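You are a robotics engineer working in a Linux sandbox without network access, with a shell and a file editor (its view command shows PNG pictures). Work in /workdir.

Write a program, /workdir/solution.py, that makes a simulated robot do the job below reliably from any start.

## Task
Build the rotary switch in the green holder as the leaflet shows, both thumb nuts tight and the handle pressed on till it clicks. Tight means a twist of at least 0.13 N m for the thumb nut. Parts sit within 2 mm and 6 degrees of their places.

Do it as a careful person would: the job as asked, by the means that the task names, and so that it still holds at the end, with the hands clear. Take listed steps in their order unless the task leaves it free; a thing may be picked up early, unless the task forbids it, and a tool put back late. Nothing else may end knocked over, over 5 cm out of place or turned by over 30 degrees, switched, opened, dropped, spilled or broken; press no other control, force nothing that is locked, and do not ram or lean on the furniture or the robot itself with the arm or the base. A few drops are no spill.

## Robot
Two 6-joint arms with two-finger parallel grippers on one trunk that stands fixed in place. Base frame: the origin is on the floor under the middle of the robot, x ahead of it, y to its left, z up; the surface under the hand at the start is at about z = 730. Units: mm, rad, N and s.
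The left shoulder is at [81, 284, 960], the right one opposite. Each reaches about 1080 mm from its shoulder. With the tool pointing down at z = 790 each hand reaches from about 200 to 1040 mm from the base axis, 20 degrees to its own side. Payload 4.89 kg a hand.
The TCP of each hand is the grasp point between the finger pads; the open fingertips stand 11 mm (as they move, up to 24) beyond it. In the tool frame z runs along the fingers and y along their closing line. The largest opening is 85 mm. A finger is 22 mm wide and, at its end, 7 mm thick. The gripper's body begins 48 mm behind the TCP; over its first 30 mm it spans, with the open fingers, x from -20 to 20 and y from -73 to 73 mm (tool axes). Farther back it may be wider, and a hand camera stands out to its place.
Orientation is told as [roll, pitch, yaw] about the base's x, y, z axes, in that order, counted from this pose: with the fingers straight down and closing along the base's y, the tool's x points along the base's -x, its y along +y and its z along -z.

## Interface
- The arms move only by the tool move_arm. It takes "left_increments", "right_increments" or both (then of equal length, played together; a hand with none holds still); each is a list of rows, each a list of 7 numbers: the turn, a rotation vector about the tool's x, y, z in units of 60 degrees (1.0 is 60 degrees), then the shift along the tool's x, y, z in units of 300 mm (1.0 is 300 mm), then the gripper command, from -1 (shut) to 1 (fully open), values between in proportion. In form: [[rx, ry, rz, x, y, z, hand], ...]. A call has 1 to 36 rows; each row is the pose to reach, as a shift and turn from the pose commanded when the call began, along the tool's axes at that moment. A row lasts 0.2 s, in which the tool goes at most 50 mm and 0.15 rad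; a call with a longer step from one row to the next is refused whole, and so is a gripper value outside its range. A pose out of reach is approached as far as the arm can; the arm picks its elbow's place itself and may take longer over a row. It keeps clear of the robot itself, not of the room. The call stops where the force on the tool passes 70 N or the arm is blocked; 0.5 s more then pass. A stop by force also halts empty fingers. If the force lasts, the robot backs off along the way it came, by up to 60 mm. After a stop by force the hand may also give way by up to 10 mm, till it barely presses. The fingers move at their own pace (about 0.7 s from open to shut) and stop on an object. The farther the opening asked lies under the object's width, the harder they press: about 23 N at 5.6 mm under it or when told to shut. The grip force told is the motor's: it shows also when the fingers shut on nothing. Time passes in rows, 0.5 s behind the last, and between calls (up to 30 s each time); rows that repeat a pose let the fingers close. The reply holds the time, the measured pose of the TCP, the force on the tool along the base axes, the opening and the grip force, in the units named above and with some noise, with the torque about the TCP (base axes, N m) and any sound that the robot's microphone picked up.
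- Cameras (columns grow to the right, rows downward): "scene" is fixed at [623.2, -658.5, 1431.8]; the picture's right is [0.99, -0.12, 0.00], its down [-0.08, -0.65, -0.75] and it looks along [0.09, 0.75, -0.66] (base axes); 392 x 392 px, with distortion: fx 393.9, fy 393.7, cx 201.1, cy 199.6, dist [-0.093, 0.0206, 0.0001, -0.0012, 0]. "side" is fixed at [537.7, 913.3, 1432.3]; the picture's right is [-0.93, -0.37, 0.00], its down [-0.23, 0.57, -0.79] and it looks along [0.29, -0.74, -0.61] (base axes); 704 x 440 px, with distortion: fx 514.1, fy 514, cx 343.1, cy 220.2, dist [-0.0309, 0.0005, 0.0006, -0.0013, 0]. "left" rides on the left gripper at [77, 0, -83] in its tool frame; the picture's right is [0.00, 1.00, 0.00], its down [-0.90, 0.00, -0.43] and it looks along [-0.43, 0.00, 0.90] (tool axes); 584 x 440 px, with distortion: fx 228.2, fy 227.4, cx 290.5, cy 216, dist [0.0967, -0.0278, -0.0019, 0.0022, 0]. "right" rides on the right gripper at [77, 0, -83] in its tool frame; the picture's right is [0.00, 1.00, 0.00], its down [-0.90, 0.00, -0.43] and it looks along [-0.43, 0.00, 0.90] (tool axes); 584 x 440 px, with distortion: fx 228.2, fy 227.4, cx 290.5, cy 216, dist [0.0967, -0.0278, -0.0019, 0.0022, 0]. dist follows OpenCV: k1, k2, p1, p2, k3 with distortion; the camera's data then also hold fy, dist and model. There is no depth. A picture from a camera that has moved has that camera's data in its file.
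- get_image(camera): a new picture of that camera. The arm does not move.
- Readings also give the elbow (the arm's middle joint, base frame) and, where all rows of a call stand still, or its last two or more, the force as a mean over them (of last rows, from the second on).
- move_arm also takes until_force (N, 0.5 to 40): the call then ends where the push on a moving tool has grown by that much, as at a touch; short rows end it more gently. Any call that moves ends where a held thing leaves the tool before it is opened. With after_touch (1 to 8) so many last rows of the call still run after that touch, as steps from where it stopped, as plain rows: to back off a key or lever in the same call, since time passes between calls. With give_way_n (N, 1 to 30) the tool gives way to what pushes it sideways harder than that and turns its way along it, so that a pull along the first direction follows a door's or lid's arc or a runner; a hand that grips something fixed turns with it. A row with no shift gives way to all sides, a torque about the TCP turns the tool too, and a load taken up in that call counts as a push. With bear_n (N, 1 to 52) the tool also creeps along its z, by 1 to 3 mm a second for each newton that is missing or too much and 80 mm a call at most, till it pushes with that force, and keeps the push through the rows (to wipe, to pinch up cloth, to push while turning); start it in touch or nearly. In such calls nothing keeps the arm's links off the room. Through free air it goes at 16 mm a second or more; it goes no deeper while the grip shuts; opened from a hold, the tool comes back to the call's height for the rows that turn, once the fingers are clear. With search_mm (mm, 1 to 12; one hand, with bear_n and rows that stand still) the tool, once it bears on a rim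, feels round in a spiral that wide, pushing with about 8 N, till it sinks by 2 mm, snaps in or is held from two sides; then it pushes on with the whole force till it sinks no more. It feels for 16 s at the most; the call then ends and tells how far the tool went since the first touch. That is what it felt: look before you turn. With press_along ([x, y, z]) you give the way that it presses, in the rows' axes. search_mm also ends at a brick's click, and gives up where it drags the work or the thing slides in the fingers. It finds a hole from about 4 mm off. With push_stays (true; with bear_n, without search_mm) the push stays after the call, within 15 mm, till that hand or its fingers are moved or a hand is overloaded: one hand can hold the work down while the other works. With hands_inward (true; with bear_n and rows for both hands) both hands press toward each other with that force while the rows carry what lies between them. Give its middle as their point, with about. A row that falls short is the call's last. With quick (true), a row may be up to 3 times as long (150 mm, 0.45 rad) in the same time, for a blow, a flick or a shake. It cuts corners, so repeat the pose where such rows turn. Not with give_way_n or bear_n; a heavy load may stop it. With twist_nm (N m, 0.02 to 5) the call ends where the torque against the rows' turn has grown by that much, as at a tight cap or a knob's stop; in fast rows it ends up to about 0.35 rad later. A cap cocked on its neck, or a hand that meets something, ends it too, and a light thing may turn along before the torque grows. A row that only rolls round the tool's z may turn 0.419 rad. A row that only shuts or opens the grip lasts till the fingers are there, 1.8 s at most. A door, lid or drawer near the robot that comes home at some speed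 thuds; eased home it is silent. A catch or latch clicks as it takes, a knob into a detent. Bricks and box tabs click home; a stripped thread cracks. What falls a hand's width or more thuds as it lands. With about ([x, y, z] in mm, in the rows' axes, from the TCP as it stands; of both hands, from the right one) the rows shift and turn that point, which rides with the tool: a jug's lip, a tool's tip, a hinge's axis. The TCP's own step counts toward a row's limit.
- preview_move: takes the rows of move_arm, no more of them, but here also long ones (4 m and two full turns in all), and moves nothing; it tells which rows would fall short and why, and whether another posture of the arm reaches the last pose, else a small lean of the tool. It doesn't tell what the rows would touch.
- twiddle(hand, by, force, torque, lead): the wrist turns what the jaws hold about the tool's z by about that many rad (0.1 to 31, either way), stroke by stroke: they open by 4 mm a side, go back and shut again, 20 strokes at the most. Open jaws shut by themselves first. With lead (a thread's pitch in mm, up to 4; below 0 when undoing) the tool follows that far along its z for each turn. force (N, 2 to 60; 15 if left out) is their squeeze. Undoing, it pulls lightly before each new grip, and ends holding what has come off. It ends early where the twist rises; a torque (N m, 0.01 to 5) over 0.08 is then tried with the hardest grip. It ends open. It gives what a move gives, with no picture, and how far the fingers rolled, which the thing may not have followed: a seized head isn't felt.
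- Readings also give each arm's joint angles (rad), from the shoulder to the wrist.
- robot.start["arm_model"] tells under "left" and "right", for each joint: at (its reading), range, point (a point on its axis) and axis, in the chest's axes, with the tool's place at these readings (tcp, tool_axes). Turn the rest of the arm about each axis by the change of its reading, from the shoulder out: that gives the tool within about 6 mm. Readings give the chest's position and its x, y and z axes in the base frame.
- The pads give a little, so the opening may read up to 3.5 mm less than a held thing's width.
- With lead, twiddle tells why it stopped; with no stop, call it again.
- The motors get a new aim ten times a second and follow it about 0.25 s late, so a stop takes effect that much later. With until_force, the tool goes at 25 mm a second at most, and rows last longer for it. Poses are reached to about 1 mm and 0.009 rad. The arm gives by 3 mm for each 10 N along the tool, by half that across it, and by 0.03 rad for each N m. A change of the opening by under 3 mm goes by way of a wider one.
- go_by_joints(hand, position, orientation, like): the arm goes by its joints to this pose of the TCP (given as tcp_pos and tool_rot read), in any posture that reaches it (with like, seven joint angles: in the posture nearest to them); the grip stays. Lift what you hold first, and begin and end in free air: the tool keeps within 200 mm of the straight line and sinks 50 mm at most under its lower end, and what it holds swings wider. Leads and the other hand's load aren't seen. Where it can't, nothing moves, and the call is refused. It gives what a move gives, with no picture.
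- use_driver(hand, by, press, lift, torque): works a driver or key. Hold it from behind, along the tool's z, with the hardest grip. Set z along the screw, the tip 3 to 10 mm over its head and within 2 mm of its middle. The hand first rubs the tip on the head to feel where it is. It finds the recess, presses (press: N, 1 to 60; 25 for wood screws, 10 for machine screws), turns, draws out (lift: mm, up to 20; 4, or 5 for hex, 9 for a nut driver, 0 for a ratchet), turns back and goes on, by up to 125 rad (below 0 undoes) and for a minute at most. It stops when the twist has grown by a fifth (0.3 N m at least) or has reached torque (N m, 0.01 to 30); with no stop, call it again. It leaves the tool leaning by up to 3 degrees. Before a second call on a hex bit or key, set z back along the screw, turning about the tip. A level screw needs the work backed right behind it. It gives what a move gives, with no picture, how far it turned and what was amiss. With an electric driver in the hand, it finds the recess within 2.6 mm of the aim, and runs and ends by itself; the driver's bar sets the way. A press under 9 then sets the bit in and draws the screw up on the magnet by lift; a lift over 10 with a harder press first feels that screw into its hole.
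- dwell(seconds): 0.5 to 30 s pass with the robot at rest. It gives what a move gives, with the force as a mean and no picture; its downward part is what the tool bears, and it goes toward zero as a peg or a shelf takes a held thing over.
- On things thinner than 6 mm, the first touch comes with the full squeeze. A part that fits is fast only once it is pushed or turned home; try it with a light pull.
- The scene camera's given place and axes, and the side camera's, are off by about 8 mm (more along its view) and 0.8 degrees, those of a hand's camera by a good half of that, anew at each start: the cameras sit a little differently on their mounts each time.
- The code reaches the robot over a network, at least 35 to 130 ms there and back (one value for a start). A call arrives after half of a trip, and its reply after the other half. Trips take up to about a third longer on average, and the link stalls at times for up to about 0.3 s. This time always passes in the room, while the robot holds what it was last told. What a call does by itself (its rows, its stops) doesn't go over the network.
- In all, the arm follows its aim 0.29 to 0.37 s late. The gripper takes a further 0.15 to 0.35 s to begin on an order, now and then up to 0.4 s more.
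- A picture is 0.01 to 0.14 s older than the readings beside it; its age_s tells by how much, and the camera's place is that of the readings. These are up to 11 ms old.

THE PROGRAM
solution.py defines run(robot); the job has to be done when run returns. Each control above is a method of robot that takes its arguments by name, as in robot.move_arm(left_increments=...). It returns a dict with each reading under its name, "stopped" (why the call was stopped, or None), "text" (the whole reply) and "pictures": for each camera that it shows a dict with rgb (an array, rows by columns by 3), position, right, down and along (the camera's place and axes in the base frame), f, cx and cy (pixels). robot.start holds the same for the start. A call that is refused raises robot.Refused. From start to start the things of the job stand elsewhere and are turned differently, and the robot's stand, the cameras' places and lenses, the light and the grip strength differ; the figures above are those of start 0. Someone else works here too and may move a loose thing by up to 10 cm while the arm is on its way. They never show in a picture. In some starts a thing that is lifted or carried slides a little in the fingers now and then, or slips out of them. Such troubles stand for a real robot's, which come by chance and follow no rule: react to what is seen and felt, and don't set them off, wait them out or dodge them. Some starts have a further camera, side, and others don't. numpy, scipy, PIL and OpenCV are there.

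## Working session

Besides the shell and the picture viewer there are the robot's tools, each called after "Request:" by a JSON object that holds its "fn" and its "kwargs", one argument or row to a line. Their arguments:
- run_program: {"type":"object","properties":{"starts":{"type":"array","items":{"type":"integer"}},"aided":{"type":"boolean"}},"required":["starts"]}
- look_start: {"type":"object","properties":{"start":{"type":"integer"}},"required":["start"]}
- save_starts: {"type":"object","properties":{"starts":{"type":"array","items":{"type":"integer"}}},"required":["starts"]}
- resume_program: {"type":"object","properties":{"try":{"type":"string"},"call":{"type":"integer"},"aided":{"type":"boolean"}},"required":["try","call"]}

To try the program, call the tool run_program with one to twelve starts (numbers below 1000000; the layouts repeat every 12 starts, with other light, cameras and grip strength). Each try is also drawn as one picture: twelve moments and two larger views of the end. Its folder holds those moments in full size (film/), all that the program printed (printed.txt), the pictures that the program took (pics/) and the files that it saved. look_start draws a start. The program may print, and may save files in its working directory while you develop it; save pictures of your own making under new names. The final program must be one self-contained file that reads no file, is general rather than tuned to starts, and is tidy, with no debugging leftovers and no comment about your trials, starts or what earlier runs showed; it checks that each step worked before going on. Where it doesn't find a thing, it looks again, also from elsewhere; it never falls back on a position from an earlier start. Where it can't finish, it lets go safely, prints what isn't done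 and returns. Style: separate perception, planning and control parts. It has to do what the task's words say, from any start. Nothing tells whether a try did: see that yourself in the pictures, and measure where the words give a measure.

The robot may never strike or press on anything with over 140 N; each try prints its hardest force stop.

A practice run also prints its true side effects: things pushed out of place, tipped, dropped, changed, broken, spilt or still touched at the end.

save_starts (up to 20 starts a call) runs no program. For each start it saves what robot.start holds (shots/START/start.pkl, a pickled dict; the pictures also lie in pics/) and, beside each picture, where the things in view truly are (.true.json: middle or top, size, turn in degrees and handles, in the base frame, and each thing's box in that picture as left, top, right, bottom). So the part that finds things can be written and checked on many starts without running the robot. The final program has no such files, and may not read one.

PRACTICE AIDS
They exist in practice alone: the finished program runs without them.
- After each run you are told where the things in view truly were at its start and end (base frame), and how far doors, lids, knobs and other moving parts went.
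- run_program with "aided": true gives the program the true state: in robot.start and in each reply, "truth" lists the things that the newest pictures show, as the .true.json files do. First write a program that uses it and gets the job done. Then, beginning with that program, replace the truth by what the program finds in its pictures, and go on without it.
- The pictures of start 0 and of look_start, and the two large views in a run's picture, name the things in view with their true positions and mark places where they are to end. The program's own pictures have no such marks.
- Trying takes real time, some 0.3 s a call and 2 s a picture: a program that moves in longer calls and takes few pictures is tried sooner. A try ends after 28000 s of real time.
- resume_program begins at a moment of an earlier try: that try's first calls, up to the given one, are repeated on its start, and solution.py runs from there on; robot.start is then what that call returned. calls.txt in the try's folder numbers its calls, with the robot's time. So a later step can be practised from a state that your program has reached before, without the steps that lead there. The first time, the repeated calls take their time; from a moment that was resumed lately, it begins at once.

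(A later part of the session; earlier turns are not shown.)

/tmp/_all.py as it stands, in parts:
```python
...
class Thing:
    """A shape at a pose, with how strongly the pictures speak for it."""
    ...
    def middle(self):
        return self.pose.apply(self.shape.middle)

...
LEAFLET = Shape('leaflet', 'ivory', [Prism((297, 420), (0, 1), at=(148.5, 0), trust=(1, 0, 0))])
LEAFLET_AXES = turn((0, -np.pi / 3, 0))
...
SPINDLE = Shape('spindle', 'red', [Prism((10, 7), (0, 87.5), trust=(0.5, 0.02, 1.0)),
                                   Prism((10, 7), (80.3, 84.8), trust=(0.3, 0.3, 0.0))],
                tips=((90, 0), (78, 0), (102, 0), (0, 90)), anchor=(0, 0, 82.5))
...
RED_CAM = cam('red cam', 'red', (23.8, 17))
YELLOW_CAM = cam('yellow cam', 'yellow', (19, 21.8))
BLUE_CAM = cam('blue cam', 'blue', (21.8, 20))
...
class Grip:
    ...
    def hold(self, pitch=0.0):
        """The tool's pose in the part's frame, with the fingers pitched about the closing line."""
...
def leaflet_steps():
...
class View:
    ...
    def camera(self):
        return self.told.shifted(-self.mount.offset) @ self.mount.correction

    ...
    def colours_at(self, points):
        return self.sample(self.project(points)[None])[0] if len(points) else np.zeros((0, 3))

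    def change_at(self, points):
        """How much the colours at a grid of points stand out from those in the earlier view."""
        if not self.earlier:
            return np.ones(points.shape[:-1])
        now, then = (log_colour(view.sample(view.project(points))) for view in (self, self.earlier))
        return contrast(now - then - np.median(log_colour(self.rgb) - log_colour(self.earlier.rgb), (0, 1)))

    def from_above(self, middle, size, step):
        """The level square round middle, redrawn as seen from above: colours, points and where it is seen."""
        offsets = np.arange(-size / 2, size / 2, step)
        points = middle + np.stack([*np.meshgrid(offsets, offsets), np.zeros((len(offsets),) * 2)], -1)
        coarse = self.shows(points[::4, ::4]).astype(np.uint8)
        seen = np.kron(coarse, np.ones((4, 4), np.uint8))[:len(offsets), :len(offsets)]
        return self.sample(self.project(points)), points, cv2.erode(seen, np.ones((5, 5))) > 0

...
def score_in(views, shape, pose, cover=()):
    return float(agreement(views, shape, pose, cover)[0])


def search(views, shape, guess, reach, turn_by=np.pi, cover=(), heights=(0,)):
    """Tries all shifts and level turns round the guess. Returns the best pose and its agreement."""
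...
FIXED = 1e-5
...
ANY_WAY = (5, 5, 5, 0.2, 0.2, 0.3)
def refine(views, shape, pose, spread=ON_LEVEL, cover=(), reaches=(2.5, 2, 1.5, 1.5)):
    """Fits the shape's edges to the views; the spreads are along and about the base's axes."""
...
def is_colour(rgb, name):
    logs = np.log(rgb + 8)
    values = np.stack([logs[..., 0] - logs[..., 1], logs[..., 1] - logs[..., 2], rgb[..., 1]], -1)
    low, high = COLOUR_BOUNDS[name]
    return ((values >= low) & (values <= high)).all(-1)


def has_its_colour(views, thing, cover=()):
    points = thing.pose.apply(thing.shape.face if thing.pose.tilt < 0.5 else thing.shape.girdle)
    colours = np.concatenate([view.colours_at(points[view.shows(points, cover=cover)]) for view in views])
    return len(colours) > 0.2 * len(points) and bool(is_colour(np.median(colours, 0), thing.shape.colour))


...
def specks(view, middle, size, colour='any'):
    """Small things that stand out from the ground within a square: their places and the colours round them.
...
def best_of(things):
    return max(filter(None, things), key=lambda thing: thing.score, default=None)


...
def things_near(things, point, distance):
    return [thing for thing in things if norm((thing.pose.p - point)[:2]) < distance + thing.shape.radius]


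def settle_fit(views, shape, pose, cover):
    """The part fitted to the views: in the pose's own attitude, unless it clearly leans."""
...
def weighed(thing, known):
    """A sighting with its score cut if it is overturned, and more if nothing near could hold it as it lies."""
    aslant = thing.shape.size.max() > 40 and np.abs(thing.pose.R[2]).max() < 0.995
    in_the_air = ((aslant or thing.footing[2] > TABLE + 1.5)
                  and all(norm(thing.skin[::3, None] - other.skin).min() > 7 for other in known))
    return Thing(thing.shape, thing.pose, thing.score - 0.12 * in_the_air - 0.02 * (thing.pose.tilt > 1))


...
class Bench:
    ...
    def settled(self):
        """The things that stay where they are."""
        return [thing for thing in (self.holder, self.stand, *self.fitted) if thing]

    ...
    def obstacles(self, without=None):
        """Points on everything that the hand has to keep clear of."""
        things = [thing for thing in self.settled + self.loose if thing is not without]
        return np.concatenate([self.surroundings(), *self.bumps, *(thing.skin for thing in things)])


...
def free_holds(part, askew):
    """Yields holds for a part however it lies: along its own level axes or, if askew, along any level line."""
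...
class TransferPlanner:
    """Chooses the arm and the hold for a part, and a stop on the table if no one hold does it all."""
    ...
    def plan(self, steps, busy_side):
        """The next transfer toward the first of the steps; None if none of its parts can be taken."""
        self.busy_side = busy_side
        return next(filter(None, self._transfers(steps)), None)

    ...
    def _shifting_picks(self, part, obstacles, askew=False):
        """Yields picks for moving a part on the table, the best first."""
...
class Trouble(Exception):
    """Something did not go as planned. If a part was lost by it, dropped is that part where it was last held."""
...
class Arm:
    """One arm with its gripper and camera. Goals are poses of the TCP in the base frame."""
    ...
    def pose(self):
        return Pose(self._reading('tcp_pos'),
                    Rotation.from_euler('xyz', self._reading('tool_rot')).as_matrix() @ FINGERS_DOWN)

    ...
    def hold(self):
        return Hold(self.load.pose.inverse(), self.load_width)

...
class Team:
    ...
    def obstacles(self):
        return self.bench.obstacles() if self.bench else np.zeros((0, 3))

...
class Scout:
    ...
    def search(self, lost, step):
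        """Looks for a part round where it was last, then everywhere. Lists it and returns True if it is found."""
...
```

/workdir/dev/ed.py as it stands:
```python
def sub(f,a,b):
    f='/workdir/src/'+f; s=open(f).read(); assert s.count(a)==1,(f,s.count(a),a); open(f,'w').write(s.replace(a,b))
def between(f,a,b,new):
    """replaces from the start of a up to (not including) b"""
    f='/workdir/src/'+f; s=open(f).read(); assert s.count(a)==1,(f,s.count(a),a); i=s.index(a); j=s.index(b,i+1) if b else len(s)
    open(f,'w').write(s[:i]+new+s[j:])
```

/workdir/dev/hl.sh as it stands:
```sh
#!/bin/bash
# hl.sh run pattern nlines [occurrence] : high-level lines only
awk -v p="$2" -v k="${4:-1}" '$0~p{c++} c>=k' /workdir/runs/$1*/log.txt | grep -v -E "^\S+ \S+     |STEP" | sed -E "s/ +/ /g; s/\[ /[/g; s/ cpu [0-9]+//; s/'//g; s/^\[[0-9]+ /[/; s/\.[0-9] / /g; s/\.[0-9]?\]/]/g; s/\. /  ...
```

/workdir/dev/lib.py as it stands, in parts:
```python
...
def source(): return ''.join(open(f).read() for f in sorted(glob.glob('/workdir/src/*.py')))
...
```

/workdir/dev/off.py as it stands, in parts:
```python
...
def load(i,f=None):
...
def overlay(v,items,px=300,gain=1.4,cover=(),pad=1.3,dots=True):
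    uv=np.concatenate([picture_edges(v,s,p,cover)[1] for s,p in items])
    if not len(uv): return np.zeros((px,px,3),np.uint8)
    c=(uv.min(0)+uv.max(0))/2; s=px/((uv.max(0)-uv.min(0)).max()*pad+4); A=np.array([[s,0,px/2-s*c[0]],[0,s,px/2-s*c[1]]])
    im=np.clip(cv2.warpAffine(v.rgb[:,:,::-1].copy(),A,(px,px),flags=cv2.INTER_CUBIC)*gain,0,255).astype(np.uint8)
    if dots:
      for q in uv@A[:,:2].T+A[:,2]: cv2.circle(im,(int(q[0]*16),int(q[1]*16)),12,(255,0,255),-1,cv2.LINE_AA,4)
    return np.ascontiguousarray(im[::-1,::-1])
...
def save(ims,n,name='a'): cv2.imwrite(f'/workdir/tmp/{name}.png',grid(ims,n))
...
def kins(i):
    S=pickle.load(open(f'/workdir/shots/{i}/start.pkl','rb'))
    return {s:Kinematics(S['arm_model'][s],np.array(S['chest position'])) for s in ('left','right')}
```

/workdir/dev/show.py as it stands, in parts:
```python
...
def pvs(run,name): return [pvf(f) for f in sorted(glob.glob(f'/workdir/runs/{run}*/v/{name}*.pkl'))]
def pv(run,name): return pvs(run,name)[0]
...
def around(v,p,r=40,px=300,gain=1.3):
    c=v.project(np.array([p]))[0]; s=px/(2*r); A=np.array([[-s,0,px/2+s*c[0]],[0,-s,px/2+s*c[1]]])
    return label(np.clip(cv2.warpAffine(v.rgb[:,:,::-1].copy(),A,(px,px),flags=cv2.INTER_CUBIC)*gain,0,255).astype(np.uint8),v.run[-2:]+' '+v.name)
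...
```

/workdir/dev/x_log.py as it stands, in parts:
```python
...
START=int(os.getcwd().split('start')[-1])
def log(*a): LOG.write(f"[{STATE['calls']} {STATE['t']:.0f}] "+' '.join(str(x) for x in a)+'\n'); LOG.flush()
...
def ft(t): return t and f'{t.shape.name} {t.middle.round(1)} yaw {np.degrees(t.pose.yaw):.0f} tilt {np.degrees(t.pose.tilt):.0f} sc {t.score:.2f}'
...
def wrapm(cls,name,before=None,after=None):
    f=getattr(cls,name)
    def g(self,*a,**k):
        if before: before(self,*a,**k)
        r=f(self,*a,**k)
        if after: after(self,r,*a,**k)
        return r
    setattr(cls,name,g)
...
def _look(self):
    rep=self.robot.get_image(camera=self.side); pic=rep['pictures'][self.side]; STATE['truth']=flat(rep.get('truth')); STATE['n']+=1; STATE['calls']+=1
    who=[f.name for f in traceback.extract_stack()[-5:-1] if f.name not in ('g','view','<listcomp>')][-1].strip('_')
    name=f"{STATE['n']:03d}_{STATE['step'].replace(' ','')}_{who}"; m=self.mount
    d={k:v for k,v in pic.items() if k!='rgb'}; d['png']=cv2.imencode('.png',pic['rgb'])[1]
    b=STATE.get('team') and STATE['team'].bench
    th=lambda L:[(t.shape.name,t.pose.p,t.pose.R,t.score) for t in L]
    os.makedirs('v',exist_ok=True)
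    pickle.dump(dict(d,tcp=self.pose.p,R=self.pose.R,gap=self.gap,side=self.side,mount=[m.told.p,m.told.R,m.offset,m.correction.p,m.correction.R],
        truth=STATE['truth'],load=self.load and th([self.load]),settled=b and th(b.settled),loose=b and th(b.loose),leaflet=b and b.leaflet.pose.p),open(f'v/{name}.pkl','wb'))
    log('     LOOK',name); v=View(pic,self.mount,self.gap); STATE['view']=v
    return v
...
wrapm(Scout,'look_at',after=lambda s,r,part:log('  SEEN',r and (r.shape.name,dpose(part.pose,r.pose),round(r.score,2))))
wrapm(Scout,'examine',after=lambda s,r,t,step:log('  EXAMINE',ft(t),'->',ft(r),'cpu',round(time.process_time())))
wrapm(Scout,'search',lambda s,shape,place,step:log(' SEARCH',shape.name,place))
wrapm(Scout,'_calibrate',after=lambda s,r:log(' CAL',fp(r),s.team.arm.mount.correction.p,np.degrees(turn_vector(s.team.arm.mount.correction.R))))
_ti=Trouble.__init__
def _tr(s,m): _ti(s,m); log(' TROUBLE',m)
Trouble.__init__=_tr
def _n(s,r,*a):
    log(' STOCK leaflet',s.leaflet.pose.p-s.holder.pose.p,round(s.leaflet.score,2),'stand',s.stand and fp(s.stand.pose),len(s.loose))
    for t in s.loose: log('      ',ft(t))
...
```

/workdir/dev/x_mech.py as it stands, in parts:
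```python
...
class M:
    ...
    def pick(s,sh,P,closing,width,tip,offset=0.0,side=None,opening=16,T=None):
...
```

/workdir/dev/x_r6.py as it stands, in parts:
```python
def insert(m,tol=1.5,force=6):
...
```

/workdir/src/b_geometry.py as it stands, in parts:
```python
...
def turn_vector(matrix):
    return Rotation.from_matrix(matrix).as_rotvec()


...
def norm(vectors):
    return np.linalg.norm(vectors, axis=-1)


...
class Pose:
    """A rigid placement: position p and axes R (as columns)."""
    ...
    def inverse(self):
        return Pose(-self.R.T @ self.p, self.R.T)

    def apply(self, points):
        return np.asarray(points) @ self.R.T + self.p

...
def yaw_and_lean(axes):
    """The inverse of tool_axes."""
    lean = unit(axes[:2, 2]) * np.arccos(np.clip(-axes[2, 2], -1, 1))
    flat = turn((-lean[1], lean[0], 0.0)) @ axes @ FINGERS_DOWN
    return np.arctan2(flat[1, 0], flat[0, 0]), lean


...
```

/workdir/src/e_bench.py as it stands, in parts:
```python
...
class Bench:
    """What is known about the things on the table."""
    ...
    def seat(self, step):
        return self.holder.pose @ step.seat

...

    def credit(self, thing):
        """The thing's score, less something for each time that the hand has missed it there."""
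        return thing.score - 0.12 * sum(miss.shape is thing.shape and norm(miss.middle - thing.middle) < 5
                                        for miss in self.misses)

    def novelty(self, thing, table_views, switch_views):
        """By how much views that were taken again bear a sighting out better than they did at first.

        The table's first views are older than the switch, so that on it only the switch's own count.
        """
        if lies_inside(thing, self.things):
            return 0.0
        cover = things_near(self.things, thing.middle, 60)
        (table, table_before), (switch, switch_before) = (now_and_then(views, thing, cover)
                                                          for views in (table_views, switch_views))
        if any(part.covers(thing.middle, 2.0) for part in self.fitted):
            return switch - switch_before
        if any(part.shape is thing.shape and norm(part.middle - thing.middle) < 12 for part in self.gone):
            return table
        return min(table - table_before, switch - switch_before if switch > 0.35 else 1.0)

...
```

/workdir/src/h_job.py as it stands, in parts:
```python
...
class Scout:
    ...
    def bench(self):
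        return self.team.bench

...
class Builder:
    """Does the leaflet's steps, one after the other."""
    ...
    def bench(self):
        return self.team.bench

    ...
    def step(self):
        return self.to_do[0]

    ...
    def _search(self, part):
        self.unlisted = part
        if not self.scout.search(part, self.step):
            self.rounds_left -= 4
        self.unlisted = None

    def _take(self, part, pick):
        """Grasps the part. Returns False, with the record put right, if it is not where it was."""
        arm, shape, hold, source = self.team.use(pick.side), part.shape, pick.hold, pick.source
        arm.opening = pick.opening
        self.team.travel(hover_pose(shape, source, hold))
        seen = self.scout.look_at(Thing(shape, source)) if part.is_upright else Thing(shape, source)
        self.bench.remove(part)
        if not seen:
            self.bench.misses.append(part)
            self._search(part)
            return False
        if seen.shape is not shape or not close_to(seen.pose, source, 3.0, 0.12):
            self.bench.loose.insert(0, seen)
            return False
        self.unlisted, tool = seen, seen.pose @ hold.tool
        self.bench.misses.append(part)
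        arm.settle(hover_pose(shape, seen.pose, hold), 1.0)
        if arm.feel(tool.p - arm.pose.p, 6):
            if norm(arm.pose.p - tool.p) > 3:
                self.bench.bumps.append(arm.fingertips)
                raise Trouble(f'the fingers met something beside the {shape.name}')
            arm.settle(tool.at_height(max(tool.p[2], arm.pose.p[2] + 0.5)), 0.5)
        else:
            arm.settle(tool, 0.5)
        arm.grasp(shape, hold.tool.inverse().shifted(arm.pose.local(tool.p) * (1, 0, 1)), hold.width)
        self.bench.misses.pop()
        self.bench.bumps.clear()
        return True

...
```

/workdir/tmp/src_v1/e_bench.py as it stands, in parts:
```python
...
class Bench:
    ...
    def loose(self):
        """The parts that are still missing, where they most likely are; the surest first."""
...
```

```bash
cd /workdir/dev; python - <<'E'
from ed import *
J='h_job.py'
sub(J,'''        if not seen:
            self.bench.misses.append(part)
            self._search(part)
            return False''','''        if not seen and not self.bench.times_missed(part):
            self.bench.misses.append(part)
            self._search(part)
            return False
        seen = seen or Thing(shape, source)''')
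between('e_bench.py','    def credit(','    def novelty(','''    def times_missed(self, thing):
        return sum(miss.shape is thing.shape and norm(miss.middle - thing.middle) < 5 for miss in self.misses)

    def credit(self, thing):
        """The thing's score, less something for each time that the hand has missed it there."""
        return thing.score - 0.12 * self.times_missed(thing)

''')
s=open('x_log.py').read()
s=s.replace("""wrapm(Scout,'examine',after=lambda s,r,t,step:log('  EXAMINE',ft(t),'->',ft(r),'cpu',round(time.process_time())))
wrapm(Scout,'search',lambda s,shape,place,step:log(' SEARCH',shape.name,place))
""","""def true_near(t):
    c=[x for x in STATE.get('truth') or [] if t.shape.name in x['name'] and 'centre' in x and 'stand' not in x['name']]
    x=min(c,key=lambda x:norm(np.array(x['centre'])-t.middle),default=None)
    return x and f"TRUE d {(np.array(x['centre'])-t.middle).round().astype(int)} tilt {x.get('tilt')}"
wrapm(Scout,'examine',after=lambda s,r,t,step:log('  EXAMINE',ft(t),'->',ft(best_of(r)),true_near(best_of(r) or t) or '','cpu',round(time.process_time())))
wrapm(Scout,'search',lambda s,lost,step:log(' SEARCH',ft(lost)))
wrapm(Scout,'_find_newcomer',after=lambda s,r,*a:log('  FOUND',ft(r[0]),f'merit {r[1]:.2f}'))
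_nv=Bench.novelty
def _nov(s,t,*a):
    r=_nv(s,t,*a)
    if t.score>.4 and not hasattr(t,'logged'): t.logged=1; log('      nov',ft(t),round(r,2))
    return r
Bench.novelty=_nov
_bb=Builder.build
def _build(s):
    try: _bb(s)
    except Exception: log('EXC',traceback.format_exc()); raise
Builder.build=_build
""").replace("def _tr(s,m): _ti(s,m);","def _tr(s,m,*a): _ti(s,m,*a);").replace("('g','view','<listcomp>')","('g','view','<listcomp>','_look_again')")
s=s.replace("def _n(s,r,*a):","def _n(s,r,*a):\n    if s.fitted: return log(' STOCK again',len(s.loose),ft(s.loose[-1]) if s.loose else '')")
open('x_log.py','w').write(s)
E
cat > x_slip.py <<'E'
RNG=np.random.default_rng(START)
_names=[s.name for s in leaflet_steps()]
_g=START//1000
_sel={1:_names[0::2],2:_names[1::2],3:_names[0::3],4:_names[1::3],5:_names[2::3]}.get(_g,[])
WHAT={n:RNG.choice(['shift','travel','near','_line_up'],p=[.2,.45,.25,.1]) for n in _sel}
_send1=Arm._send
def _send(self,poses,**o):
    b=STATE.get('builder'); who=[f.name for f in traceback.extract_stack()]
    when=b and b.to_do and WHAT.get(b.step.name)
    if when and self.load and self.load.shape is b.step.shape and '_bring' in who:
        far=np.array([norm((p@self.load.pose).p[:2]-b.bench.seat(b.step).p[:2]) for p in poses])
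        k=None
        if when in who: k=RNG.integers(len(poses))
        elif when=='near' and 'travel' in who and (far<70).any(): k=RNG.choice(np.nonzero(far<70)[0][:5])
        if k is not None:
            del WHAT[b.step.name]; k=max(k-1,0)
            poses=(list(poses)+[poses[-1]]*4)[:k+4][:36]; load=self.load
            grip=lambda i:-1.0 if i<k else float(min(2*(self.load_width+12)/85-1,1))
            rows=[[*map(float,turn_vector(s.R)/(np.pi/3)),*map(float,s.p/300),grip(i)] for i,s in enumerate(self.aim.inverse()@p for p in poses)]
            rep=self.robot.move_arm(**{f'{self.side}_increments':rows}); self.readings.update(rep); self.aim=self.pose if rep['stopped'] else poses[-1]
            self.load,self.opening=None,min(self.load_width+12,85); _send1(self,[self.aim])
            lost=Thing(load.shape,self.pose@load.pose)
            log(' SLIP',when,ft(lost),'from seat',lost.pose.p-b.bench.seat(b.step).p)
            raise Trouble(f'dev slip of {load.shape.name}',lost)
    return _send1(self,poses,**o)
Arm._send=_send
wrapm(Builder,'__init__',after=lambda s,r,*a:STATE.update(builder=s))
E
python build.py x_log x_slip; grep -n "truth\|tilt" drops.py | head; cat > t_tmp.py <<'E'
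from show import *
V=pvs('020_start2005','*look_round'); print(len(V))
for a,b in ((V[8],V[12]),(V[9],V[13]),(V[10],V[18])):
    print(a.name,b.name,a.camera.p-b.camera.p); b.earlier=a
    c,p,s=b.from_above(np.array([790,55,737.]),380,1.); ch=b.change_at(p)*s
    print(np.percentile(ch[s],[50,90,99,99.9]),cv2.GaussianBlur(ch,(0,0),5).max(),len(specks(a,np.array([790,55,730.]),380)),len(specks(b,np.array([790,55,730.]),380)))
E
python t_tmp.py
```

```text
2384 lines
10:        if name=='bridge' and t['tilt']>0:
12:                v.name=f"{n} t{t['tilt']} h{t['foot_top_z'][1]-730:.0f}"; ims.append(around(v,np.array(t['centre']),22,150,1.5))
160
050_spindle_look_round 054_spindle_look_round [1.19 0.5  0.6 ]
[0.01 0.03 0.12 0.32] 0.119498044 48 13
051_spindle_look_round 055_spindle_look_round [-0.08  0.49  0.7 ]
[0.01 0.03 0.15 0.35] 0.12471154 35 10
052_spindle_look_round 072_spindle_look_round [35.97 23.25 16.37]
[0.12 0.29 0.5  0.5 ] 0.4653092 40 37
```

Request:
{"fn": "run_program", "kwargs": {
  "starts": [3007,4008,5009,3010,4011,5012],
  "aided": true
}}

```text
start 3007: the program ran to its end; ended at 2490 s after 922 calls; force stops 0; side effects: none; picture: runs/021_start3007/film.png
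truly, at the start (base frame, mm): rear plate middle [670.0, 134.0, 771.0], turned -41.0 degrees; flat spindle middle [905.0, -130.0, 778.0], turned -90.0 degrees; contact deck middle [593.0, 270.0, 737.0], turned -60.0 degrees; red cam middle [653.0, -15.0, 735.0], turned -4.0 degrees; contact bridge middle [808.0, -113.0, 735.0], turned -157.0 degrees; contact bridge middle [707.0, -59.0, 735.0], turned 165.0 degrees; contact deck middle [821.0, 269.0, 737.0], turned -53.0 degrees; yellow cam middle [783.0, -374.0, 735.0], turned -95.0 degrees; contact bridge middle [675.0, -168.0, 735.0], turned 12.0 degrees; contact bridge middle [858.0, -80.0, 735.0], turned 46.0 degrees; contact deck middle [1048.0, 318.0, 737.0], turned 43.0 degrees; blue cam middle [690.0, 44.0, 735.0], turned 144.0 degrees; contact bridge middle [814.0, -153.0, 735.0], turned -48.0 degrees; contact bridge middle [880.0, 17.0, 735.0], turned 46.0 degrees; front plate middle [777.0, 160.0, 738.0], turned 84.0 degrees; marking plate middle [933.0, 239.0, 734.0], turned -101.0 degrees
truly, at the end (base frame, mm): rear plate middle [790.0, 5.0, 781.0], turned -90.0 degrees; flat spindle middle [790.0, 5.0, 789.0], turned -90.0 degrees; contact deck middle [790.0, 5.0, 780.0], turned -90.0 degrees; red cam middle [790.0, 5.0, 774.0], turned -90.0 degrees; contact bridge middle [771.0, 5.0, 789.0], turned 90.0 degrees; contact bridge middle [771.0, 4.0, 774.0], turned 90.0 degrees; contact deck middle [790.0, 4.0, 765.0], turned 90.0 degrees; yellow cam middle [790.0, 4.0, 789.0], turned -90.0 degrees; contact bridge middle [809.0, 5.0, 789.0], turned -90.0 degrees; contact bridge middle [809.0, 5.0, 804.0], turned -90.0 degrees; contact deck middle [790.0, 6.0, 795.0], turned 90.0 degrees; blue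 cam middle [790.0, 4.0, 804.0], turned 90.0 degrees; contact bridge middle [810.0, 4.0, 774.0], turned 90.0 degrees; contact bridge middle [771.0, 5.0, 804.0], turned 90.0 degrees; front plate middle [790.0, 6.0, 811.0], turned 90.0 degrees; marking plate middle [790.0, 6.0, 818.0], turned 90.0 degrees
rear plate: dev slip of rear plate
deck 1: the deck 1 does not go into its seat
red cam: dev slip of red cam
deck 2: dev slip of deck
bridge 4: dev slip of bridge
bridge 5: dev slip of bridge
thumb nut 1: dev slip of thumb nut
handle: dev slip of handle

start 4008: the program ran to its end; ended at 2555 s after 599 calls; force stops 0; side effects: none; picture: runs/021_start4008/film.png
truly, at the start (base frame, mm): rear plate middle [935.0, 50.0, 771.0], turned 5.0 degrees; flat spindle middle [955.0, -30.0, 778.0], turned -90.0 degrees; contact deck middle [708.0, 185.0, 737.0], turned 130.0 degrees; red cam middle [969.0, 144.0, 735.0], turned 146.0 degrees; contact bridge middle [766.0, 355.0, 735.0], turned 19.0 degrees; contact bridge middle [891.0, -202.0, 735.0], turned -154.0 degrees; contact deck middle [830.0, 462.0, 737.0], turned 13.0 degrees; yellow cam middle [689.0, 9.0, 735.0], turned -154.0 degrees; contact bridge middle [699.0, -164.0, 735.0], turned -95.0 degrees; contact bridge middle [985.0, -131.0, 735.0], turned 76.0 degrees; contact deck middle [882.0, 282.0, 737.0], turned -133.0 degrees; blue cam middle [833.0, -7.0, 735.0], turned -33.0 degrees; contact bridge middle [754.0, -15.0, 735.0], turned 95.0 degrees; contact bridge middle [641.0, -97.0, 735.0], turned 67.0 degrees; front plate middle [976.0, 531.0, 738.0], turned -42.0 degrees; marking plate middle [582.0, 276.0, 734.0], turned -152.0 degrees
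truly, at the end (base frame, mm): rear plate middle [840.0, 105.0, 781.0], turned -90.0 degrees; flat spindle middle [770.0, 103.0, 733.0], turned 4.0 degrees; contact deck middle [708.0, 185.0, 737.0], turned 130.0 degrees; red cam middle [969.0, 144.0, 735.0], turned 146.0 degrees; contact bridge middle [766.0, 355.0, 735.0], turned 19.0 degrees; contact bridge middle [891.0, -202.0, 735.0], turned -154.0 degrees; contact deck middle [830.0, 462.0, 737.0], turned 13.0 degrees; yellow cam middle [689.0, 9.0, 735.0], turned -154.0 degrees; contact bridge middle [699.0, -164.0, 735.0], turned -95.0 degrees; contact bridge middle [985.0, -131.0, 735.0], turned 76.0 degrees; contact deck middle [882.0, 282.0, 737.0], turned -133.0 degrees; blue cam middle [833.0, -7.0, 735.0], turned -33.0 degrees; contact bridge middle [754.0, -15.0, 735.0], turned 95.0 degrees; contact bridge middle [641.0, -97.0, 735.0], turned 67.0 degrees; front plate middle [976.0, 531.0, 738.0], turned -42.0 degrees; marking plate middle [582.0, 276.0, 734.0], turned -152.0 degrees
spindle: dev slip of spindle
Giving up: the spindle could not be fitted. Not done: spindle, deck 1, red cam, bridge 1, bridge 2, deck 2, yellow cam, bridge 3, bridge 4, deck 3, blue cam, bridge 5, bridge 6, front plate, thumb nut 1, thumb nut 2, marking plate, handle.

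start 5009: the program ran to its end; ended at 2219 s after 846 calls; force stops 0; side effects: none; picture: runs/021_start5009/film.png
truly, at the start (base frame, mm): rear plate middle [636.0, -32.0, 771.0], turned -46.0 degrees; flat spindle middle [855.0, -130.0, 778.0], turned -90.0 degrees; contact deck middle [620.0, 97.0, 737.0], turned 4.0 degrees; red cam middle [858.0, -66.0, 735.0], turned 66.0 degrees; contact bridge middle [722.0, -317.0, 735.0], turned -166.0 degrees; contact bridge middle [708.0, -427.0, 735.0], turned 100.0 degrees; contact deck middle [805.0, 187.0, 737.0], turned 67.0 degrees; yellow cam middle [748.0, -150.0, 735.0], turned 18.0 degrees; contact bridge middle [726.0, -240.0, 735.0], turned 71.0 degrees; contact bridge middle [506.0, -214.0, 735.0], turned -103.0 degrees; contact deck middle [858.0, 356.0, 737.0], turned -148.0 degrees; blue cam middle [848.0, 34.0, 735.0], turned 77.0 degrees; contact bridge middle [656.0, -161.0, 735.0], turned 26.0 degrees; contact bridge middle [682.0, -126.0, 735.0], turned 167.0 degrees; front plate middle [580.0, 378.0, 738.0], turned -79.0 degrees; marking plate middle [624.0, 247.0, 734.0], turned -28.0 degrees
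truly, at the end (base frame, mm): rear plate middle [740.0, 5.0, 781.0], turned 90.0 degrees; flat spindle middle [740.0, 5.0, 789.0], turned -90.0 degrees; contact deck middle [740.0, 4.0, 795.0], turned 90.0 degrees; red cam middle [740.0, 4.0, 774.0], turned 90.0 degrees; contact bridge middle [759.0, 5.0, 789.0], turned 91.0 degrees; contact deck middle [740.0, 5.0, 780.0], turned -89.0 degrees; yellow cam middle [740.0, 4.0, 789.0], turned 90.0 degrees; contact bridge middle [722.0, 4.0, 774.0], turned 89.0 degrees; contact bridge middle [760.0, 5.0, 804.0], turned 90.0 degrees; contact deck middle [740.0, 4.0, 765.0], turned 90.0 degrees; blue cam middle [740.0, 5.0, 804.0], turned 90.0 degrees; contact bridge middle [722.0, 5.0, 804.0], turned 90.0 degrees; contact bridge middle [760.0, 4.0, 774.0], turned -92.0 degrees; front plate middle [740.0, 6.0, 811.0], turned -90.0 degrees; marking plate middle [740.0, 5.0, 818.0], turned -90.0 degrees; thumb nut middle [740.0, -26.0, 820.0], turned 119.0 degrees
deck 1: dev slip of deck
bridge 2: dev slip of bridge
bridge 3: dev slip of bridge
bridge 3: the bridge left the fingers
blue cam: dev slip of blue cam
front plate: dev slip of front plate
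marking plate: dev slip of marking plate

start 3010: the program ran to its end; ended at 2188 s after 668 calls; force stops 0; side effects: none; picture: runs/021_start3010/film.png
truly, at the start (base frame, mm): rear plate middle [681.0, 119.0, 771.0], turned 95.0 degrees; flat spindle middle [955.0, -180.0, 778.0], turned -90.0 degrees; contact deck middle [728.0, -17.0, 737.0], turned -95.0 degrees; red cam middle [670.0, -121.0, 735.0], turned 67.0 degrees; contact bridge middle [699.0, -306.0, 735.0], turned 59.0 degrees; contact bridge middle [600.0, -148.0, 735.0], turned 2.0 degrees; contact deck middle [868.0, 117.0, 737.0], turned -135.0 degrees; yellow cam middle [940.0, -118.0, 735.0], turned 151.0 degrees; contact bridge middle [955.0, -273.0, 735.0], turned 53.0 degrees; contact bridge middle [985.0, -122.0, 735.0], turned 40.0 degrees; contact deck middle [828.0, 308.0, 737.0], turned -129.0 degrees; blue cam middle [865.0, -177.0, 735.0], turned -15.0 degrees; contact bridge middle [843.0, -430.0, 735.0], turned 177.0 degrees; contact bridge middle [866.0, -278.0, 735.0], turned -118.0 degrees; front plate middle [968.0, 79.0, 738.0], turned -78.0 degrees; marking plate middle [719.0, 210.0, 734.0], turned 37.0 degrees
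truly, at the end (base frame, mm): rear plate middle [840.0, -45.0, 781.0], turned 90.0 degrees; flat spindle middle [840.0, -44.0, 789.0], turned -90.0 degrees; contact deck middle [728.0, -17.0, 737.0], turned -95.0 degrees; red cam middle [1002.0, -30.0, 735.0], turned -64.0 degrees; contact bridge middle [699.0, -306.0, 735.0], turned 59.0 degrees; contact bridge middle [600.0, -148.0, 735.0], turned 2.0 degrees; contact deck middle [868.0, 117.0, 737.0], turned -135.0 degrees; yellow cam middle [940.0, -118.0, 735.0], turned 151.0 degrees; contact bridge middle [955.0, -273.0, 735.0], turned 53.0 degrees; contact bridge middle [985.0, -122.0, 735.0], turned 40.0 degrees; contact deck middle [840.0, -44.0, 765.0], turned 90.0 degrees; blue cam middle [865.0, -177.0, 735.0], turned -15.0 degrees; contact bridge middle [843.0, -430.0, 735.0], turned 177.0 degrees; contact bridge middle [866.0, -278.0, 735.0], turned -118.0 degrees; front plate middle [968.0, 79.0, 738.0], turned -78.0 degrees; marking plate middle [719.0, 210.0, 734.0], turned 37.0 degrees
rear plate: dev slip of rear plate
red cam: dev slip of red cam
Giving up: the red cam could not be fitted. Not done: red cam, bridge 1, bridge 2, deck 2, yellow cam, bridge 3, bridge 4, deck 3, blue cam, bridge 5, bridge 6, front plate, thumb nut 1, thumb nut 2, marking plate, handle.

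start 4011: the program ran to its end; ended at 2017 s after 611 calls; force stops 0; side effects: none; picture: runs/021_start4011/film.png
truly, at the start (base frame, mm): rear plate middle [598.0, 310.0, 771.0], turned -65.0 degrees; flat spindle middle [905.0, 20.0, 778.0], turned -90.0 degrees; contact deck middle [902.0, 517.0, 737.0], turned -168.0 degrees; red cam middle [928.0, 234.0, 735.0], turned 139.0 degrees; contact bridge middle [811.0, -46.0, 735.0], turned -156.0 degrees; contact bridge middle [893.0, 140.0, 735.0], turned 20.0 degrees; contact deck middle [656.0, 134.0, 737.0], turned 142.0 degrees; yellow cam middle [882.0, -80.0, 735.0], turned 107.0 degrees; contact bridge middle [740.0, -153.0, 735.0], turned 158.0 degrees; contact bridge middle [601.0, 45.0, 735.0], turned 45.0 degrees; contact deck middle [756.0, 338.0, 737.0], turned 31.0 degrees; blue cam middle [976.0, -170.0, 735.0], turned -38.0 degrees; contact bridge middle [760.0, 62.0, 735.0], turned 98.0 degrees; contact bridge middle [858.0, 279.0, 735.0], turned -105.0 degrees; front plate middle [893.0, 349.0, 738.0], turned -160.0 degrees; marking plate middle [877.0, 90.0, 734.0], turned 105.0 degrees
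truly, at the end (base frame, mm): rear plate middle [790.0, 155.0, 781.0], turned -91.0 degrees; flat spindle middle [790.0, 155.0, 789.0], turned -91.0 degrees; contact deck middle [791.0, 154.0, 780.0], turned 90.0 degrees; red cam middle [790.0, 155.0, 774.0], turned 90.0 degrees; contact bridge middle [811.0, -46.0, 735.0], turned -156.0 degrees; contact bridge middle [809.0, 155.0, 774.0], turned -92.0 degrees; contact deck middle [656.0, 134.0, 737.0], turned 142.0 degrees; yellow cam middle [882.0, -80.0, 735.0], turned 107.0 degrees; contact bridge middle [740.0, -153.0, 735.0], turned 158.0 degrees; contact bridge middle [601.0, 45.0, 735.0], turned 45.0 degrees; contact deck middle [790.0, 156.0, 765.0], turned -92.0 degrees; blue cam middle [976.0, -170.0, 735.0], turned -38.0 degrees; contact bridge middle [772.0, 157.0, 774.0], turned 88.0 degrees; contact bridge middle [858.0, 279.0, 735.0], turned -105.0 degrees; front plate middle [893.0, 349.0, 738.0], turned -160.0 degrees; marking plate middle [877.0, 90.0, 734.0], turned 105.0 degrees
spindle: dev slip of spindle
bridge 1: dev slip of bridge
No yellow cam in sight.
No yellow cam in sight.
yellow cam: the right hand did not get through (stopped in row 12 (right hand): the arm was blocked (forearm on something outside); the commanded pose is now the measured one)
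No yellow cam in sight.
No yellow cam in sight.
Giving up: the yellow cam could not be fitted. Not done: yellow cam, bridge 3, bridge 4, deck 3, blue cam, bridge 5, bridge 6, front plate, thumb nut 1, thumb nut 2, marking plate, handle.

start 5012: the program ran to its end; ended at 2871 s after 1112 calls; force stops 0; side effects: none; picture: runs/021_start5012/film.png
truly, at the start (base frame, mm): rear plate middle [700.0, 106.0, 771.0], turned -131.0 degrees; flat spindle middle [955.0, -130.0, 778.0], turned -90.0 degrees; contact deck middle [796.0, 331.0, 737.0], turned 141.0 degrees; red cam middle [739.0, -90.0, 735.0], turned 88.0 degrees; contact bridge middle [855.0, 256.0, 735.0], turned 95.0 degrees; contact bridge middle [977.0, -236.0, 735.0], turned 141.0 degrees; contact deck middle [619.0, 313.0, 737.0], turned 110.0 degrees; yellow cam middle [758.0, -296.0, 735.0], turned 43.0 degrees; contact bridge middle [677.0, -119.0, 735.0], turned 64.0 degrees; contact bridge middle [929.0, -286.0, 735.0], turned 29.0 degrees; contact deck middle [946.0, 231.0, 737.0], turned -31.0 degrees; blue cam middle [754.0, -242.0, 735.0], turned 37.0 degrees; contact bridge middle [851.0, -159.0, 735.0], turned 39.0 degrees; contact bridge middle [929.0, -355.0, 735.0], turned 100.0 degrees; front plate middle [965.0, -19.0, 738.0], turned 11.0 degrees; marking plate middle [720.0, -5.0, 734.0], turned 71.0 degrees
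truly, at the end (base frame, mm): rear plate middle [840.0, 5.0, 781.0], turned -90.0 degrees; flat spindle middle [840.0, 5.0, 789.0], turned -90.0 degrees; contact deck middle [841.0, 5.0, 780.0], turned 89.0 degrees; red cam middle [840.0, 5.0, 774.0], turned 90.0 degrees; contact bridge middle [859.0, 5.0, 789.0], turned -91.0 degrees; contact bridge middle [821.0, 4.0, 774.0], turned -90.0 degrees; contact deck middle [841.0, 5.0, 795.0], turned 90.0 degrees; yellow cam middle [840.0, 5.0, 789.0], turned 90.0 degrees; contact bridge middle [822.0, 5.0, 804.0], turned 90.0 degrees; contact bridge middle [859.0, 4.0, 774.0], turned -90.0 degrees; contact deck middle [840.0, 4.0, 765.0], turned 90.0 degrees; blue cam middle [840.0, 5.0, 804.0], turned 90.0 degrees; contact bridge middle [822.0, 5.0, 789.0], turned 89.0 degrees; contact bridge middle [860.0, 5.0, 804.0], turned -90.0 degrees; front plate middle [840.0, 5.0, 811.0], turned 90.0 degrees; marking plate middle [840.0, 5.0, 818.0], turned 90.0 degrees
deck 1: dev slip of deck
bridge 2: the fingers shut to 0.0 mm on the bridge
bridge 2: dev slip of bridge
bridge 3: dev slip of bridge
blue cam: dev slip of blue cam
front plate: dev slip of front plate
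marking plate: dev slip of marking plate
```

```bash
cd /workdir/dev; ./hl.sh 021_start4008 SLIP 12 | cut -c1-200; echo; ./hl.sh 021_start3010 SLIP 12 2 | cut -c1-200; echo; grep -A20 STOCK ../runs/021_start4011/log.txt | grep -E "STOCK| sc " | head -45| cut -c1-120; ./hl.sh 021_start4011 "TAKE deck" 16 2 | cut -c1-200
```

```text
[281] SLIP travel spindle [839 106 812] yaw -90 tilt 0 sc 1.00 from seat [-0.43 1 24 ]
[281] TROUBLE dev slip of spindle
[281] RECOVER
[283] SEARCH spindle [839 106 812] yaw -90 tilt 0 sc 1.00
[335] FALLEN 1 [spindle [769 103 733] yaw 4 tilt 90 sc 0.60]
[384] EXAMINE spindle [769 103 733] yaw 4 tilt 90 sc 0.60 -> spindle [769 103 736] yaw 3 tilt 94 sc 0.37 TRUE d [0 -1 -4] tilt 90
[384] FOUND spindle [769 103 736] yaw 3 tilt 94 sc 0.37 merit 0.32
[481] FALLEN 1 [spindle [769 103 733] yaw 4 tilt 90 sc 0.59]
[530] EXAMINE spindle [769 103 733] yaw 4 tilt 90 sc 0.59 -> spindle [770 104 735 ] yaw 146 tilt 90 sc 0.39 TRUE d [0 -2 -2] tilt 90
[530] FOUND spindle [769 103 736] yaw 3 tilt 95 sc 0.36 merit 0.30
[530] SEARCH spindle [769 103 736] yaw 3 tilt 95 sc 0.36
[588] FALLEN 1 [spindle [769 103 733] yaw 4 tilt 90 sc 0.60]

[514] SLIP travel red cam [841 -43 850] yaw 90 tilt 0 sc 1.00 from seat [0.98 0.81 76 ]
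[514] TROUBLE dev slip of red cam
[514] RECOVER
[517] SEARCH red cam [841 -43 850] yaw 90 tilt 0 sc 1.00
[569] FALLEN 1 [red cam [1001 -29 735] yaw 117 tilt 0 sc 0.65]
[596] EXAMINE red cam [1001 -29 735] yaw 117 tilt 0 sc 0.65 -> red cam [1001 -29 735] yaw 116 tilt 0 sc 0.66 TRUE d [0 0 0] tilt 180
[596] FOUND red cam [1001 -29 735] yaw 116 tilt 0 sc 0.66 merit 0.61
[596] SEARCH red cam [1001 -29 735] yaw 116 tilt 0 sc 0.66
[653] FALLEN 1 [red cam [1001 -29 735] yaw -64 tilt 0 sc 0.65]
[678] EXAMINE red cam [1001 -29 735] yaw -64 tilt 0 sc 0.65 -> red cam [1001 -29 735] yaw 116 tilt 0 sc 0.66 TRUE d [0 0 0] tilt 180
[678] FOUND red cam [1001 -29 735] yaw 116 tilt 0 sc 0.66 merit 0.66
[678] SEARCH red cam [1001 -29 735] yaw 116 tilt 0 sc 0.66

[58 171]  STOCK leaflet [183.   15.    4.5] 0.62 stand [904.9  20.  730. ] yaw 90 tilt 0 19
[58 171]        spindle [904.9  20.  777.7] yaw 90 tilt 0 sc 1.00
[58 171]        marking plate [876.7  90.1 733.9] yaw 105 tilt 0 sc 0.79
[58 171]        yellow cam [881.6 -79.9 735.4] yaw -72 tilt 0 sc 0.76
[58 171]        bridge [893.3 140.1 735.3] yaw 20 tilt 0 sc 0.75
[58 171]        deck [756.2 338.4 737.4] yaw 31 tilt 0 sc 0.73
[58 171]        red cam [928.4 233.8 735.4] yaw -40 tilt 0 sc 0.73
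[58 171]        deck [902.  516.9 737.5] yaw 12 tilt 0 sc 0.73
[58 171]        rear plate [597.9 310.2 770.2] yaw 115 tilt 0 sc 0.71
[58 171]        bridge [759.8  62.7 735.3] yaw -81 tilt 0 sc 0.71
[58 171]        bridge [ 740.6 -152.3  735.3] yaw -21 tilt 0 sc 0.71
[58 171]        deck [656.2 133.8 737.4] yaw 142 tilt 0 sc 0.70
[58 171]        bridge [811.4 -46.1 735.3] yaw 23 tilt 0 sc 0.70
[58 171]        front plate [893.2 348.8 738.5] yaw 20 tilt 0 sc 0.69
[58 171]        bridge [858.1 279.6 735.3] yaw 76 tilt 0 sc 0.66
[58 171]        thumb nut [870.7 -31.1 736. ] yaw -1 tilt 0 sc 0.63
[58 171]        bridge [600.6  44.7 735.3] yaw 46 tilt 0 sc 0.63
[58 171]        thumb nut [853.7  11.6 736. ] yaw 1 tilt 0 sc 0.62
[58 171]        blue cam [ 975.7 -170.3  735.4] yaw -38 tilt 0 sc 0.60
[58 171]        handle [ 585.5 -137.1  742.5] yaw 36 tilt 0 sc 0.60
[368 1092]  STOCK again 12 handle [ 585.5 -137.1  742.5] yaw 36 tilt 0 sc 0.60
[368 1092]  SEARCH yellow cam [790.3 155.1 788.9] yaw 90 tilt 0 sc 1.00
[378 1145]   FALLEN 4 ['yellow cam [859.3  76.6 735.8] yaw 137 tilt 90 sc 0.29', 'yellow cam [875.1  74.  740.6] yaw 121
[431 1331]  STOCK again 12 handle [ 585.5 -137.1  742.5] yaw 36 tilt 0 sc 0.60
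[431 1331]  SEARCH yellow cam [790.3 155.1 788.9] yaw 90 tilt 0 sc 1.00
[442 1385]   FALLEN 3 ['yellow cam [854.6  93.4 737.6] yaw -166 tilt 90 sc 0.26', 'yellow cam [875.1  74.2 740.7] yaw 11
[541 1745]  STOCK again 12 handle [ 585.5 -137.1  742.5] yaw 36 tilt 0 sc 0.60
[541 1745]  SEARCH yellow cam [790.3 155.1 788.9] yaw 90 tilt 0 sc 1.00
[552 1801]   FALLEN 4 ['yellow cam [854.7  93.4 737.1] yaw 122 tilt 90 sc 0.27', 'yellow cam [865.3  71.6 742.1] yaw 107
[606 1984]  STOCK again 12 handle [ 585.5 -137.1  742.5] yaw 36 tilt 0 sc 0.60
[772] TAKE deck [902 516 737] yaw 12 tilt 0 sc 0.73 left w 56 open 78 lean [0 -0] cost 0.0
[780] SEEN (deck, [-0.36 0.02 0 ] [0 0 0.04], 0.76)
[848] PLACED deck [0.55 0.29 -0 ] [0.03 0 -0.03] 0.72
[848] TAKE yellow cam [881 -79 735] yaw -72 tilt 0 sc 0.76 right w 19 open 41 lean [0.19 0.06] cost 4.3
[866] SEEN (thumb nut, [-0.09 -2.77 -0 ] [-0 -0 -0.08], 0.42)
[866] SEARCH yellow cam [790 155 788] yaw 90 tilt 0 sc 1.00
[905] FALLEN 4 [yellow cam [854 93 737] yaw -168 tilt 90 sc 0.25, yellow cam [895 87 734] yaw 25 tilt 0 sc 0.23, yellow cam [873 73 741 ] yaw 114 tilt 90 sc 0.20]
[905] FOUND None merit 0.00
[1002] FALLEN 3 [yellow cam [854 93 737] yaw -159 tilt 90 sc 0.25, yellow cam [874 74 740] yaw 115 tilt 90 sc 0.23, yellow cam [893 93 741] yaw 26 tilt 0 sc 0.18]
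[1002] FOUND None merit 0.00
[1092] STOCK again 12 handle [585 -137 742] yaw 36 tilt 0 sc 0.60
[1092] SEARCH yellow cam [790 155 788] yaw 90 tilt 0 sc 1.00
[1145] FALLEN 4 [yellow cam [859 76 735] yaw 137 tilt 90 sc 0.29, yellow cam [875 74 740] yaw 121 tilt 90 sc 0.23, yellow cam [891 103 734] yaw 7 tilt 0 sc 0.20]
[1145] FOUND None merit 0.00
[1241] FALLEN 4 [yellow cam [854 93 737] yaw -177 tilt 90 sc 0.27, yellow cam [875 74 740] yaw 117 tilt 90 sc 0.24, yellow cam [891 102 734] yaw 11 tilt 0 sc 0.20]
[1241] FOUND None merit 0.00
```

```bash
cd /workdir/dev; cat > t_tmp.py <<'E'
from show import *
ims=[]
v=pv('021_start4011','*yellowcam_look_at'); t=[t for t in v.loose if t.shape is YELLOW_CAM][0]
ims.append(around(v,t.middle,40,250,1.0)); 
p,s=search([v],YELLOW_CAM,t.pose,4.5,.3); r=refine([v],YELLOW_CAM,p); print(s,r.score,np.median(v.colours_at(r.pose.apply(YELLOW_CAM.face)),0),has_its_colour([v],r))
vs=pvs('021_start3010','*redcam_examine')[:3]
for v in vs: ims.append(around(v,v.loose[-1].middle,30,250,1.3))
for v in pvs('021_start4008','*spindle_examine')[:4]: ims.append(around(v,v.loose[-1].middle,70,250,1.2))
v=pv('021_start3010','*redcam_look_at'); t=[t for t in v.loose if t.shape is RED_CAM][0]; ims.append(around(v,t.middle,30,250,1.3))
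v=pv('021_start5009','*bluecam_look_at'); t=[t for t in v.loose if t.shape is BLUE_CAM][0]; ims.append(around(v,t.middle,30,250,1.3))
v=pv('021_start5009','*yellowcam_look_at'); t=[t for t in v.loose if t.shape is YELLOW_CAM][0]; ims.append(around(v,t.middle,30,250,1.))
save(ims,4)
E
python t_tmp.py
```

```text
0.7683178299188421 0.7848045612030214 [217.08 182.54 126.  ] False
```

View /workdir/tmp/a.png

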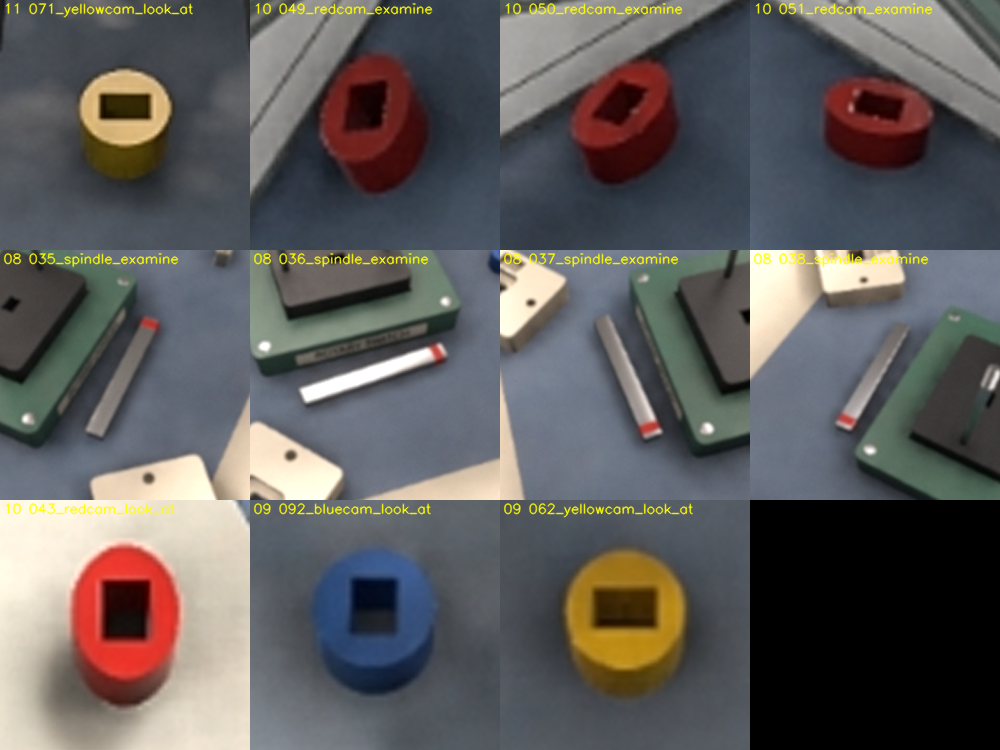

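```bash
cd /workdir/dev; cat >> show.py <<'E'
def bench_of(v,drop_last=True):
    B=Bench(v.settled[0],Thing(LEAFLET,Pose(v.raw['leaflet'],LEAFLET_AXES))); B.stand=v.settled[1]; B.fitted=v.settled[2:]; B.loose=v.loose[:-1] if drop_last else list(v.loose); return B
def ft(t): return t and f'{t.shape.name} {t.middle.round(1)} yaw {np.degrees(t.pose.yaw):.0f} tilt {np.degrees(t.pose.tilt):.0f} sc {t.score:.2f}'
E
cat > t_tmp.py <<'E'
from show import *
vs=pvs('021_start4008','*spindle_examine')[:4]; t=vs[0].loose[-1]; B=bench_of(vs[0]); cover=things_near(B.things,t.middle,60)
r=settle_fit(vs,SPINDLE,t.pose,cover); print(ft(r),has_its_colour(vs,r,cover),ft(weighed(r,cover)))
pts=r.pose.apply(SPINDLE.girdle); print(np.unique(SPINDLE.girdle[:,2]))
for v in vs: print(np.median(v.colours_at(pts),0),is_colour(v.colours_at(pts),'red').mean())
P=TransferPlanner(kins(0),B); B.loose.insert(0,r); steps=leaflet_steps()[1:]
t0=time.time(); tr=P.plan(steps,'left'); print(tr and (tr.pick.side,tr.final,yaw_and_lean((tr.pick.source@tr.pick.hold.tool).R),tr.pick.opening),time.time()-t0)
E
python t_tmp.py
```

```text
spindle [769.7 103.7 736.7] yaw 3 tilt 94 sc 0.51 True spindle [769.7 103.7 736.7] yaw 3 tilt 94 sc 0.37
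[82.5]
[116.51  69.48  63.54] 0.7058823529411765
[145.92  63.95  61.35] 1.0
[148.02  61.56  55.56] 1.0
[154.31  69.69  65.31] 1.0
None 1.837935209274292
```

```bash
cd /workdir/dev; cat > t_tmp.py <<'E'
from show import *
vs=pvs('021_start4008','*spindle_examine')[:4]; t=vs[0].loose[-1]; B=bench_of(vs[0]); cover=things_near(B.things,t.middle,60)
print(ft(t),t.footing,t.pose.R)
r=refine(vs,SPINDLE,t.pose,(5,5,FIXED,FIXED,FIXED,.3),cover); l=refine(vs,SPINDLE,r.pose,ANY_WAY,cover,(4,3,2.5,2,1.5,1.5)); print(ft(r),ft(l),l.footing,l.pose.R,[round(score_in([v],SPINDLE,r.pose),2) for v in vs])
save([overlay(v,[(SPINDLE,x.pose)],330,1.1) for x in (r,l) for v in vs],4)
P=TransferPlanner(kins(0),B); B.loose.insert(0,r); steps=leaflet_steps()[1:]
t0=time.time(); tr=P.plan(steps,'left'); print(tr and (tr.pick.side,tr.final,yaw_and_lean((tr.pick.source@tr.pick.hold.tool).R),tr.pick.opening),time.time()-t0)
print(len(list(free_holds(r,False))),len(list(P._shifting_picks(r,B.obstacles(r)))))
E
python t_tmp.py
```

```text
spindle [769.6 103.7 733.5] yaw 4 tilt 90 sc 0.60 [772.15  64.99 730.  ] [[ 1.    0.    0.06]
 [ 0.06 -0.   -1.  ]
 [-0.    1.   -0.  ]]
spindle [769.8 103.8 733.5] yaw 4 tilt 90 sc 0.42 spindle [769.7 103.7 736.7] yaw 3 tilt 94 sc 0.58 [772.74  65.19 728.98] [[ 0.96 -0.28  0.08]
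 [ 0.06 -0.09 -0.99]
 [ 0.29  0.96 -0.07]] [0.42, 0.28, 0.59, 0.37]
None 3.9480113983154297
116 0
```

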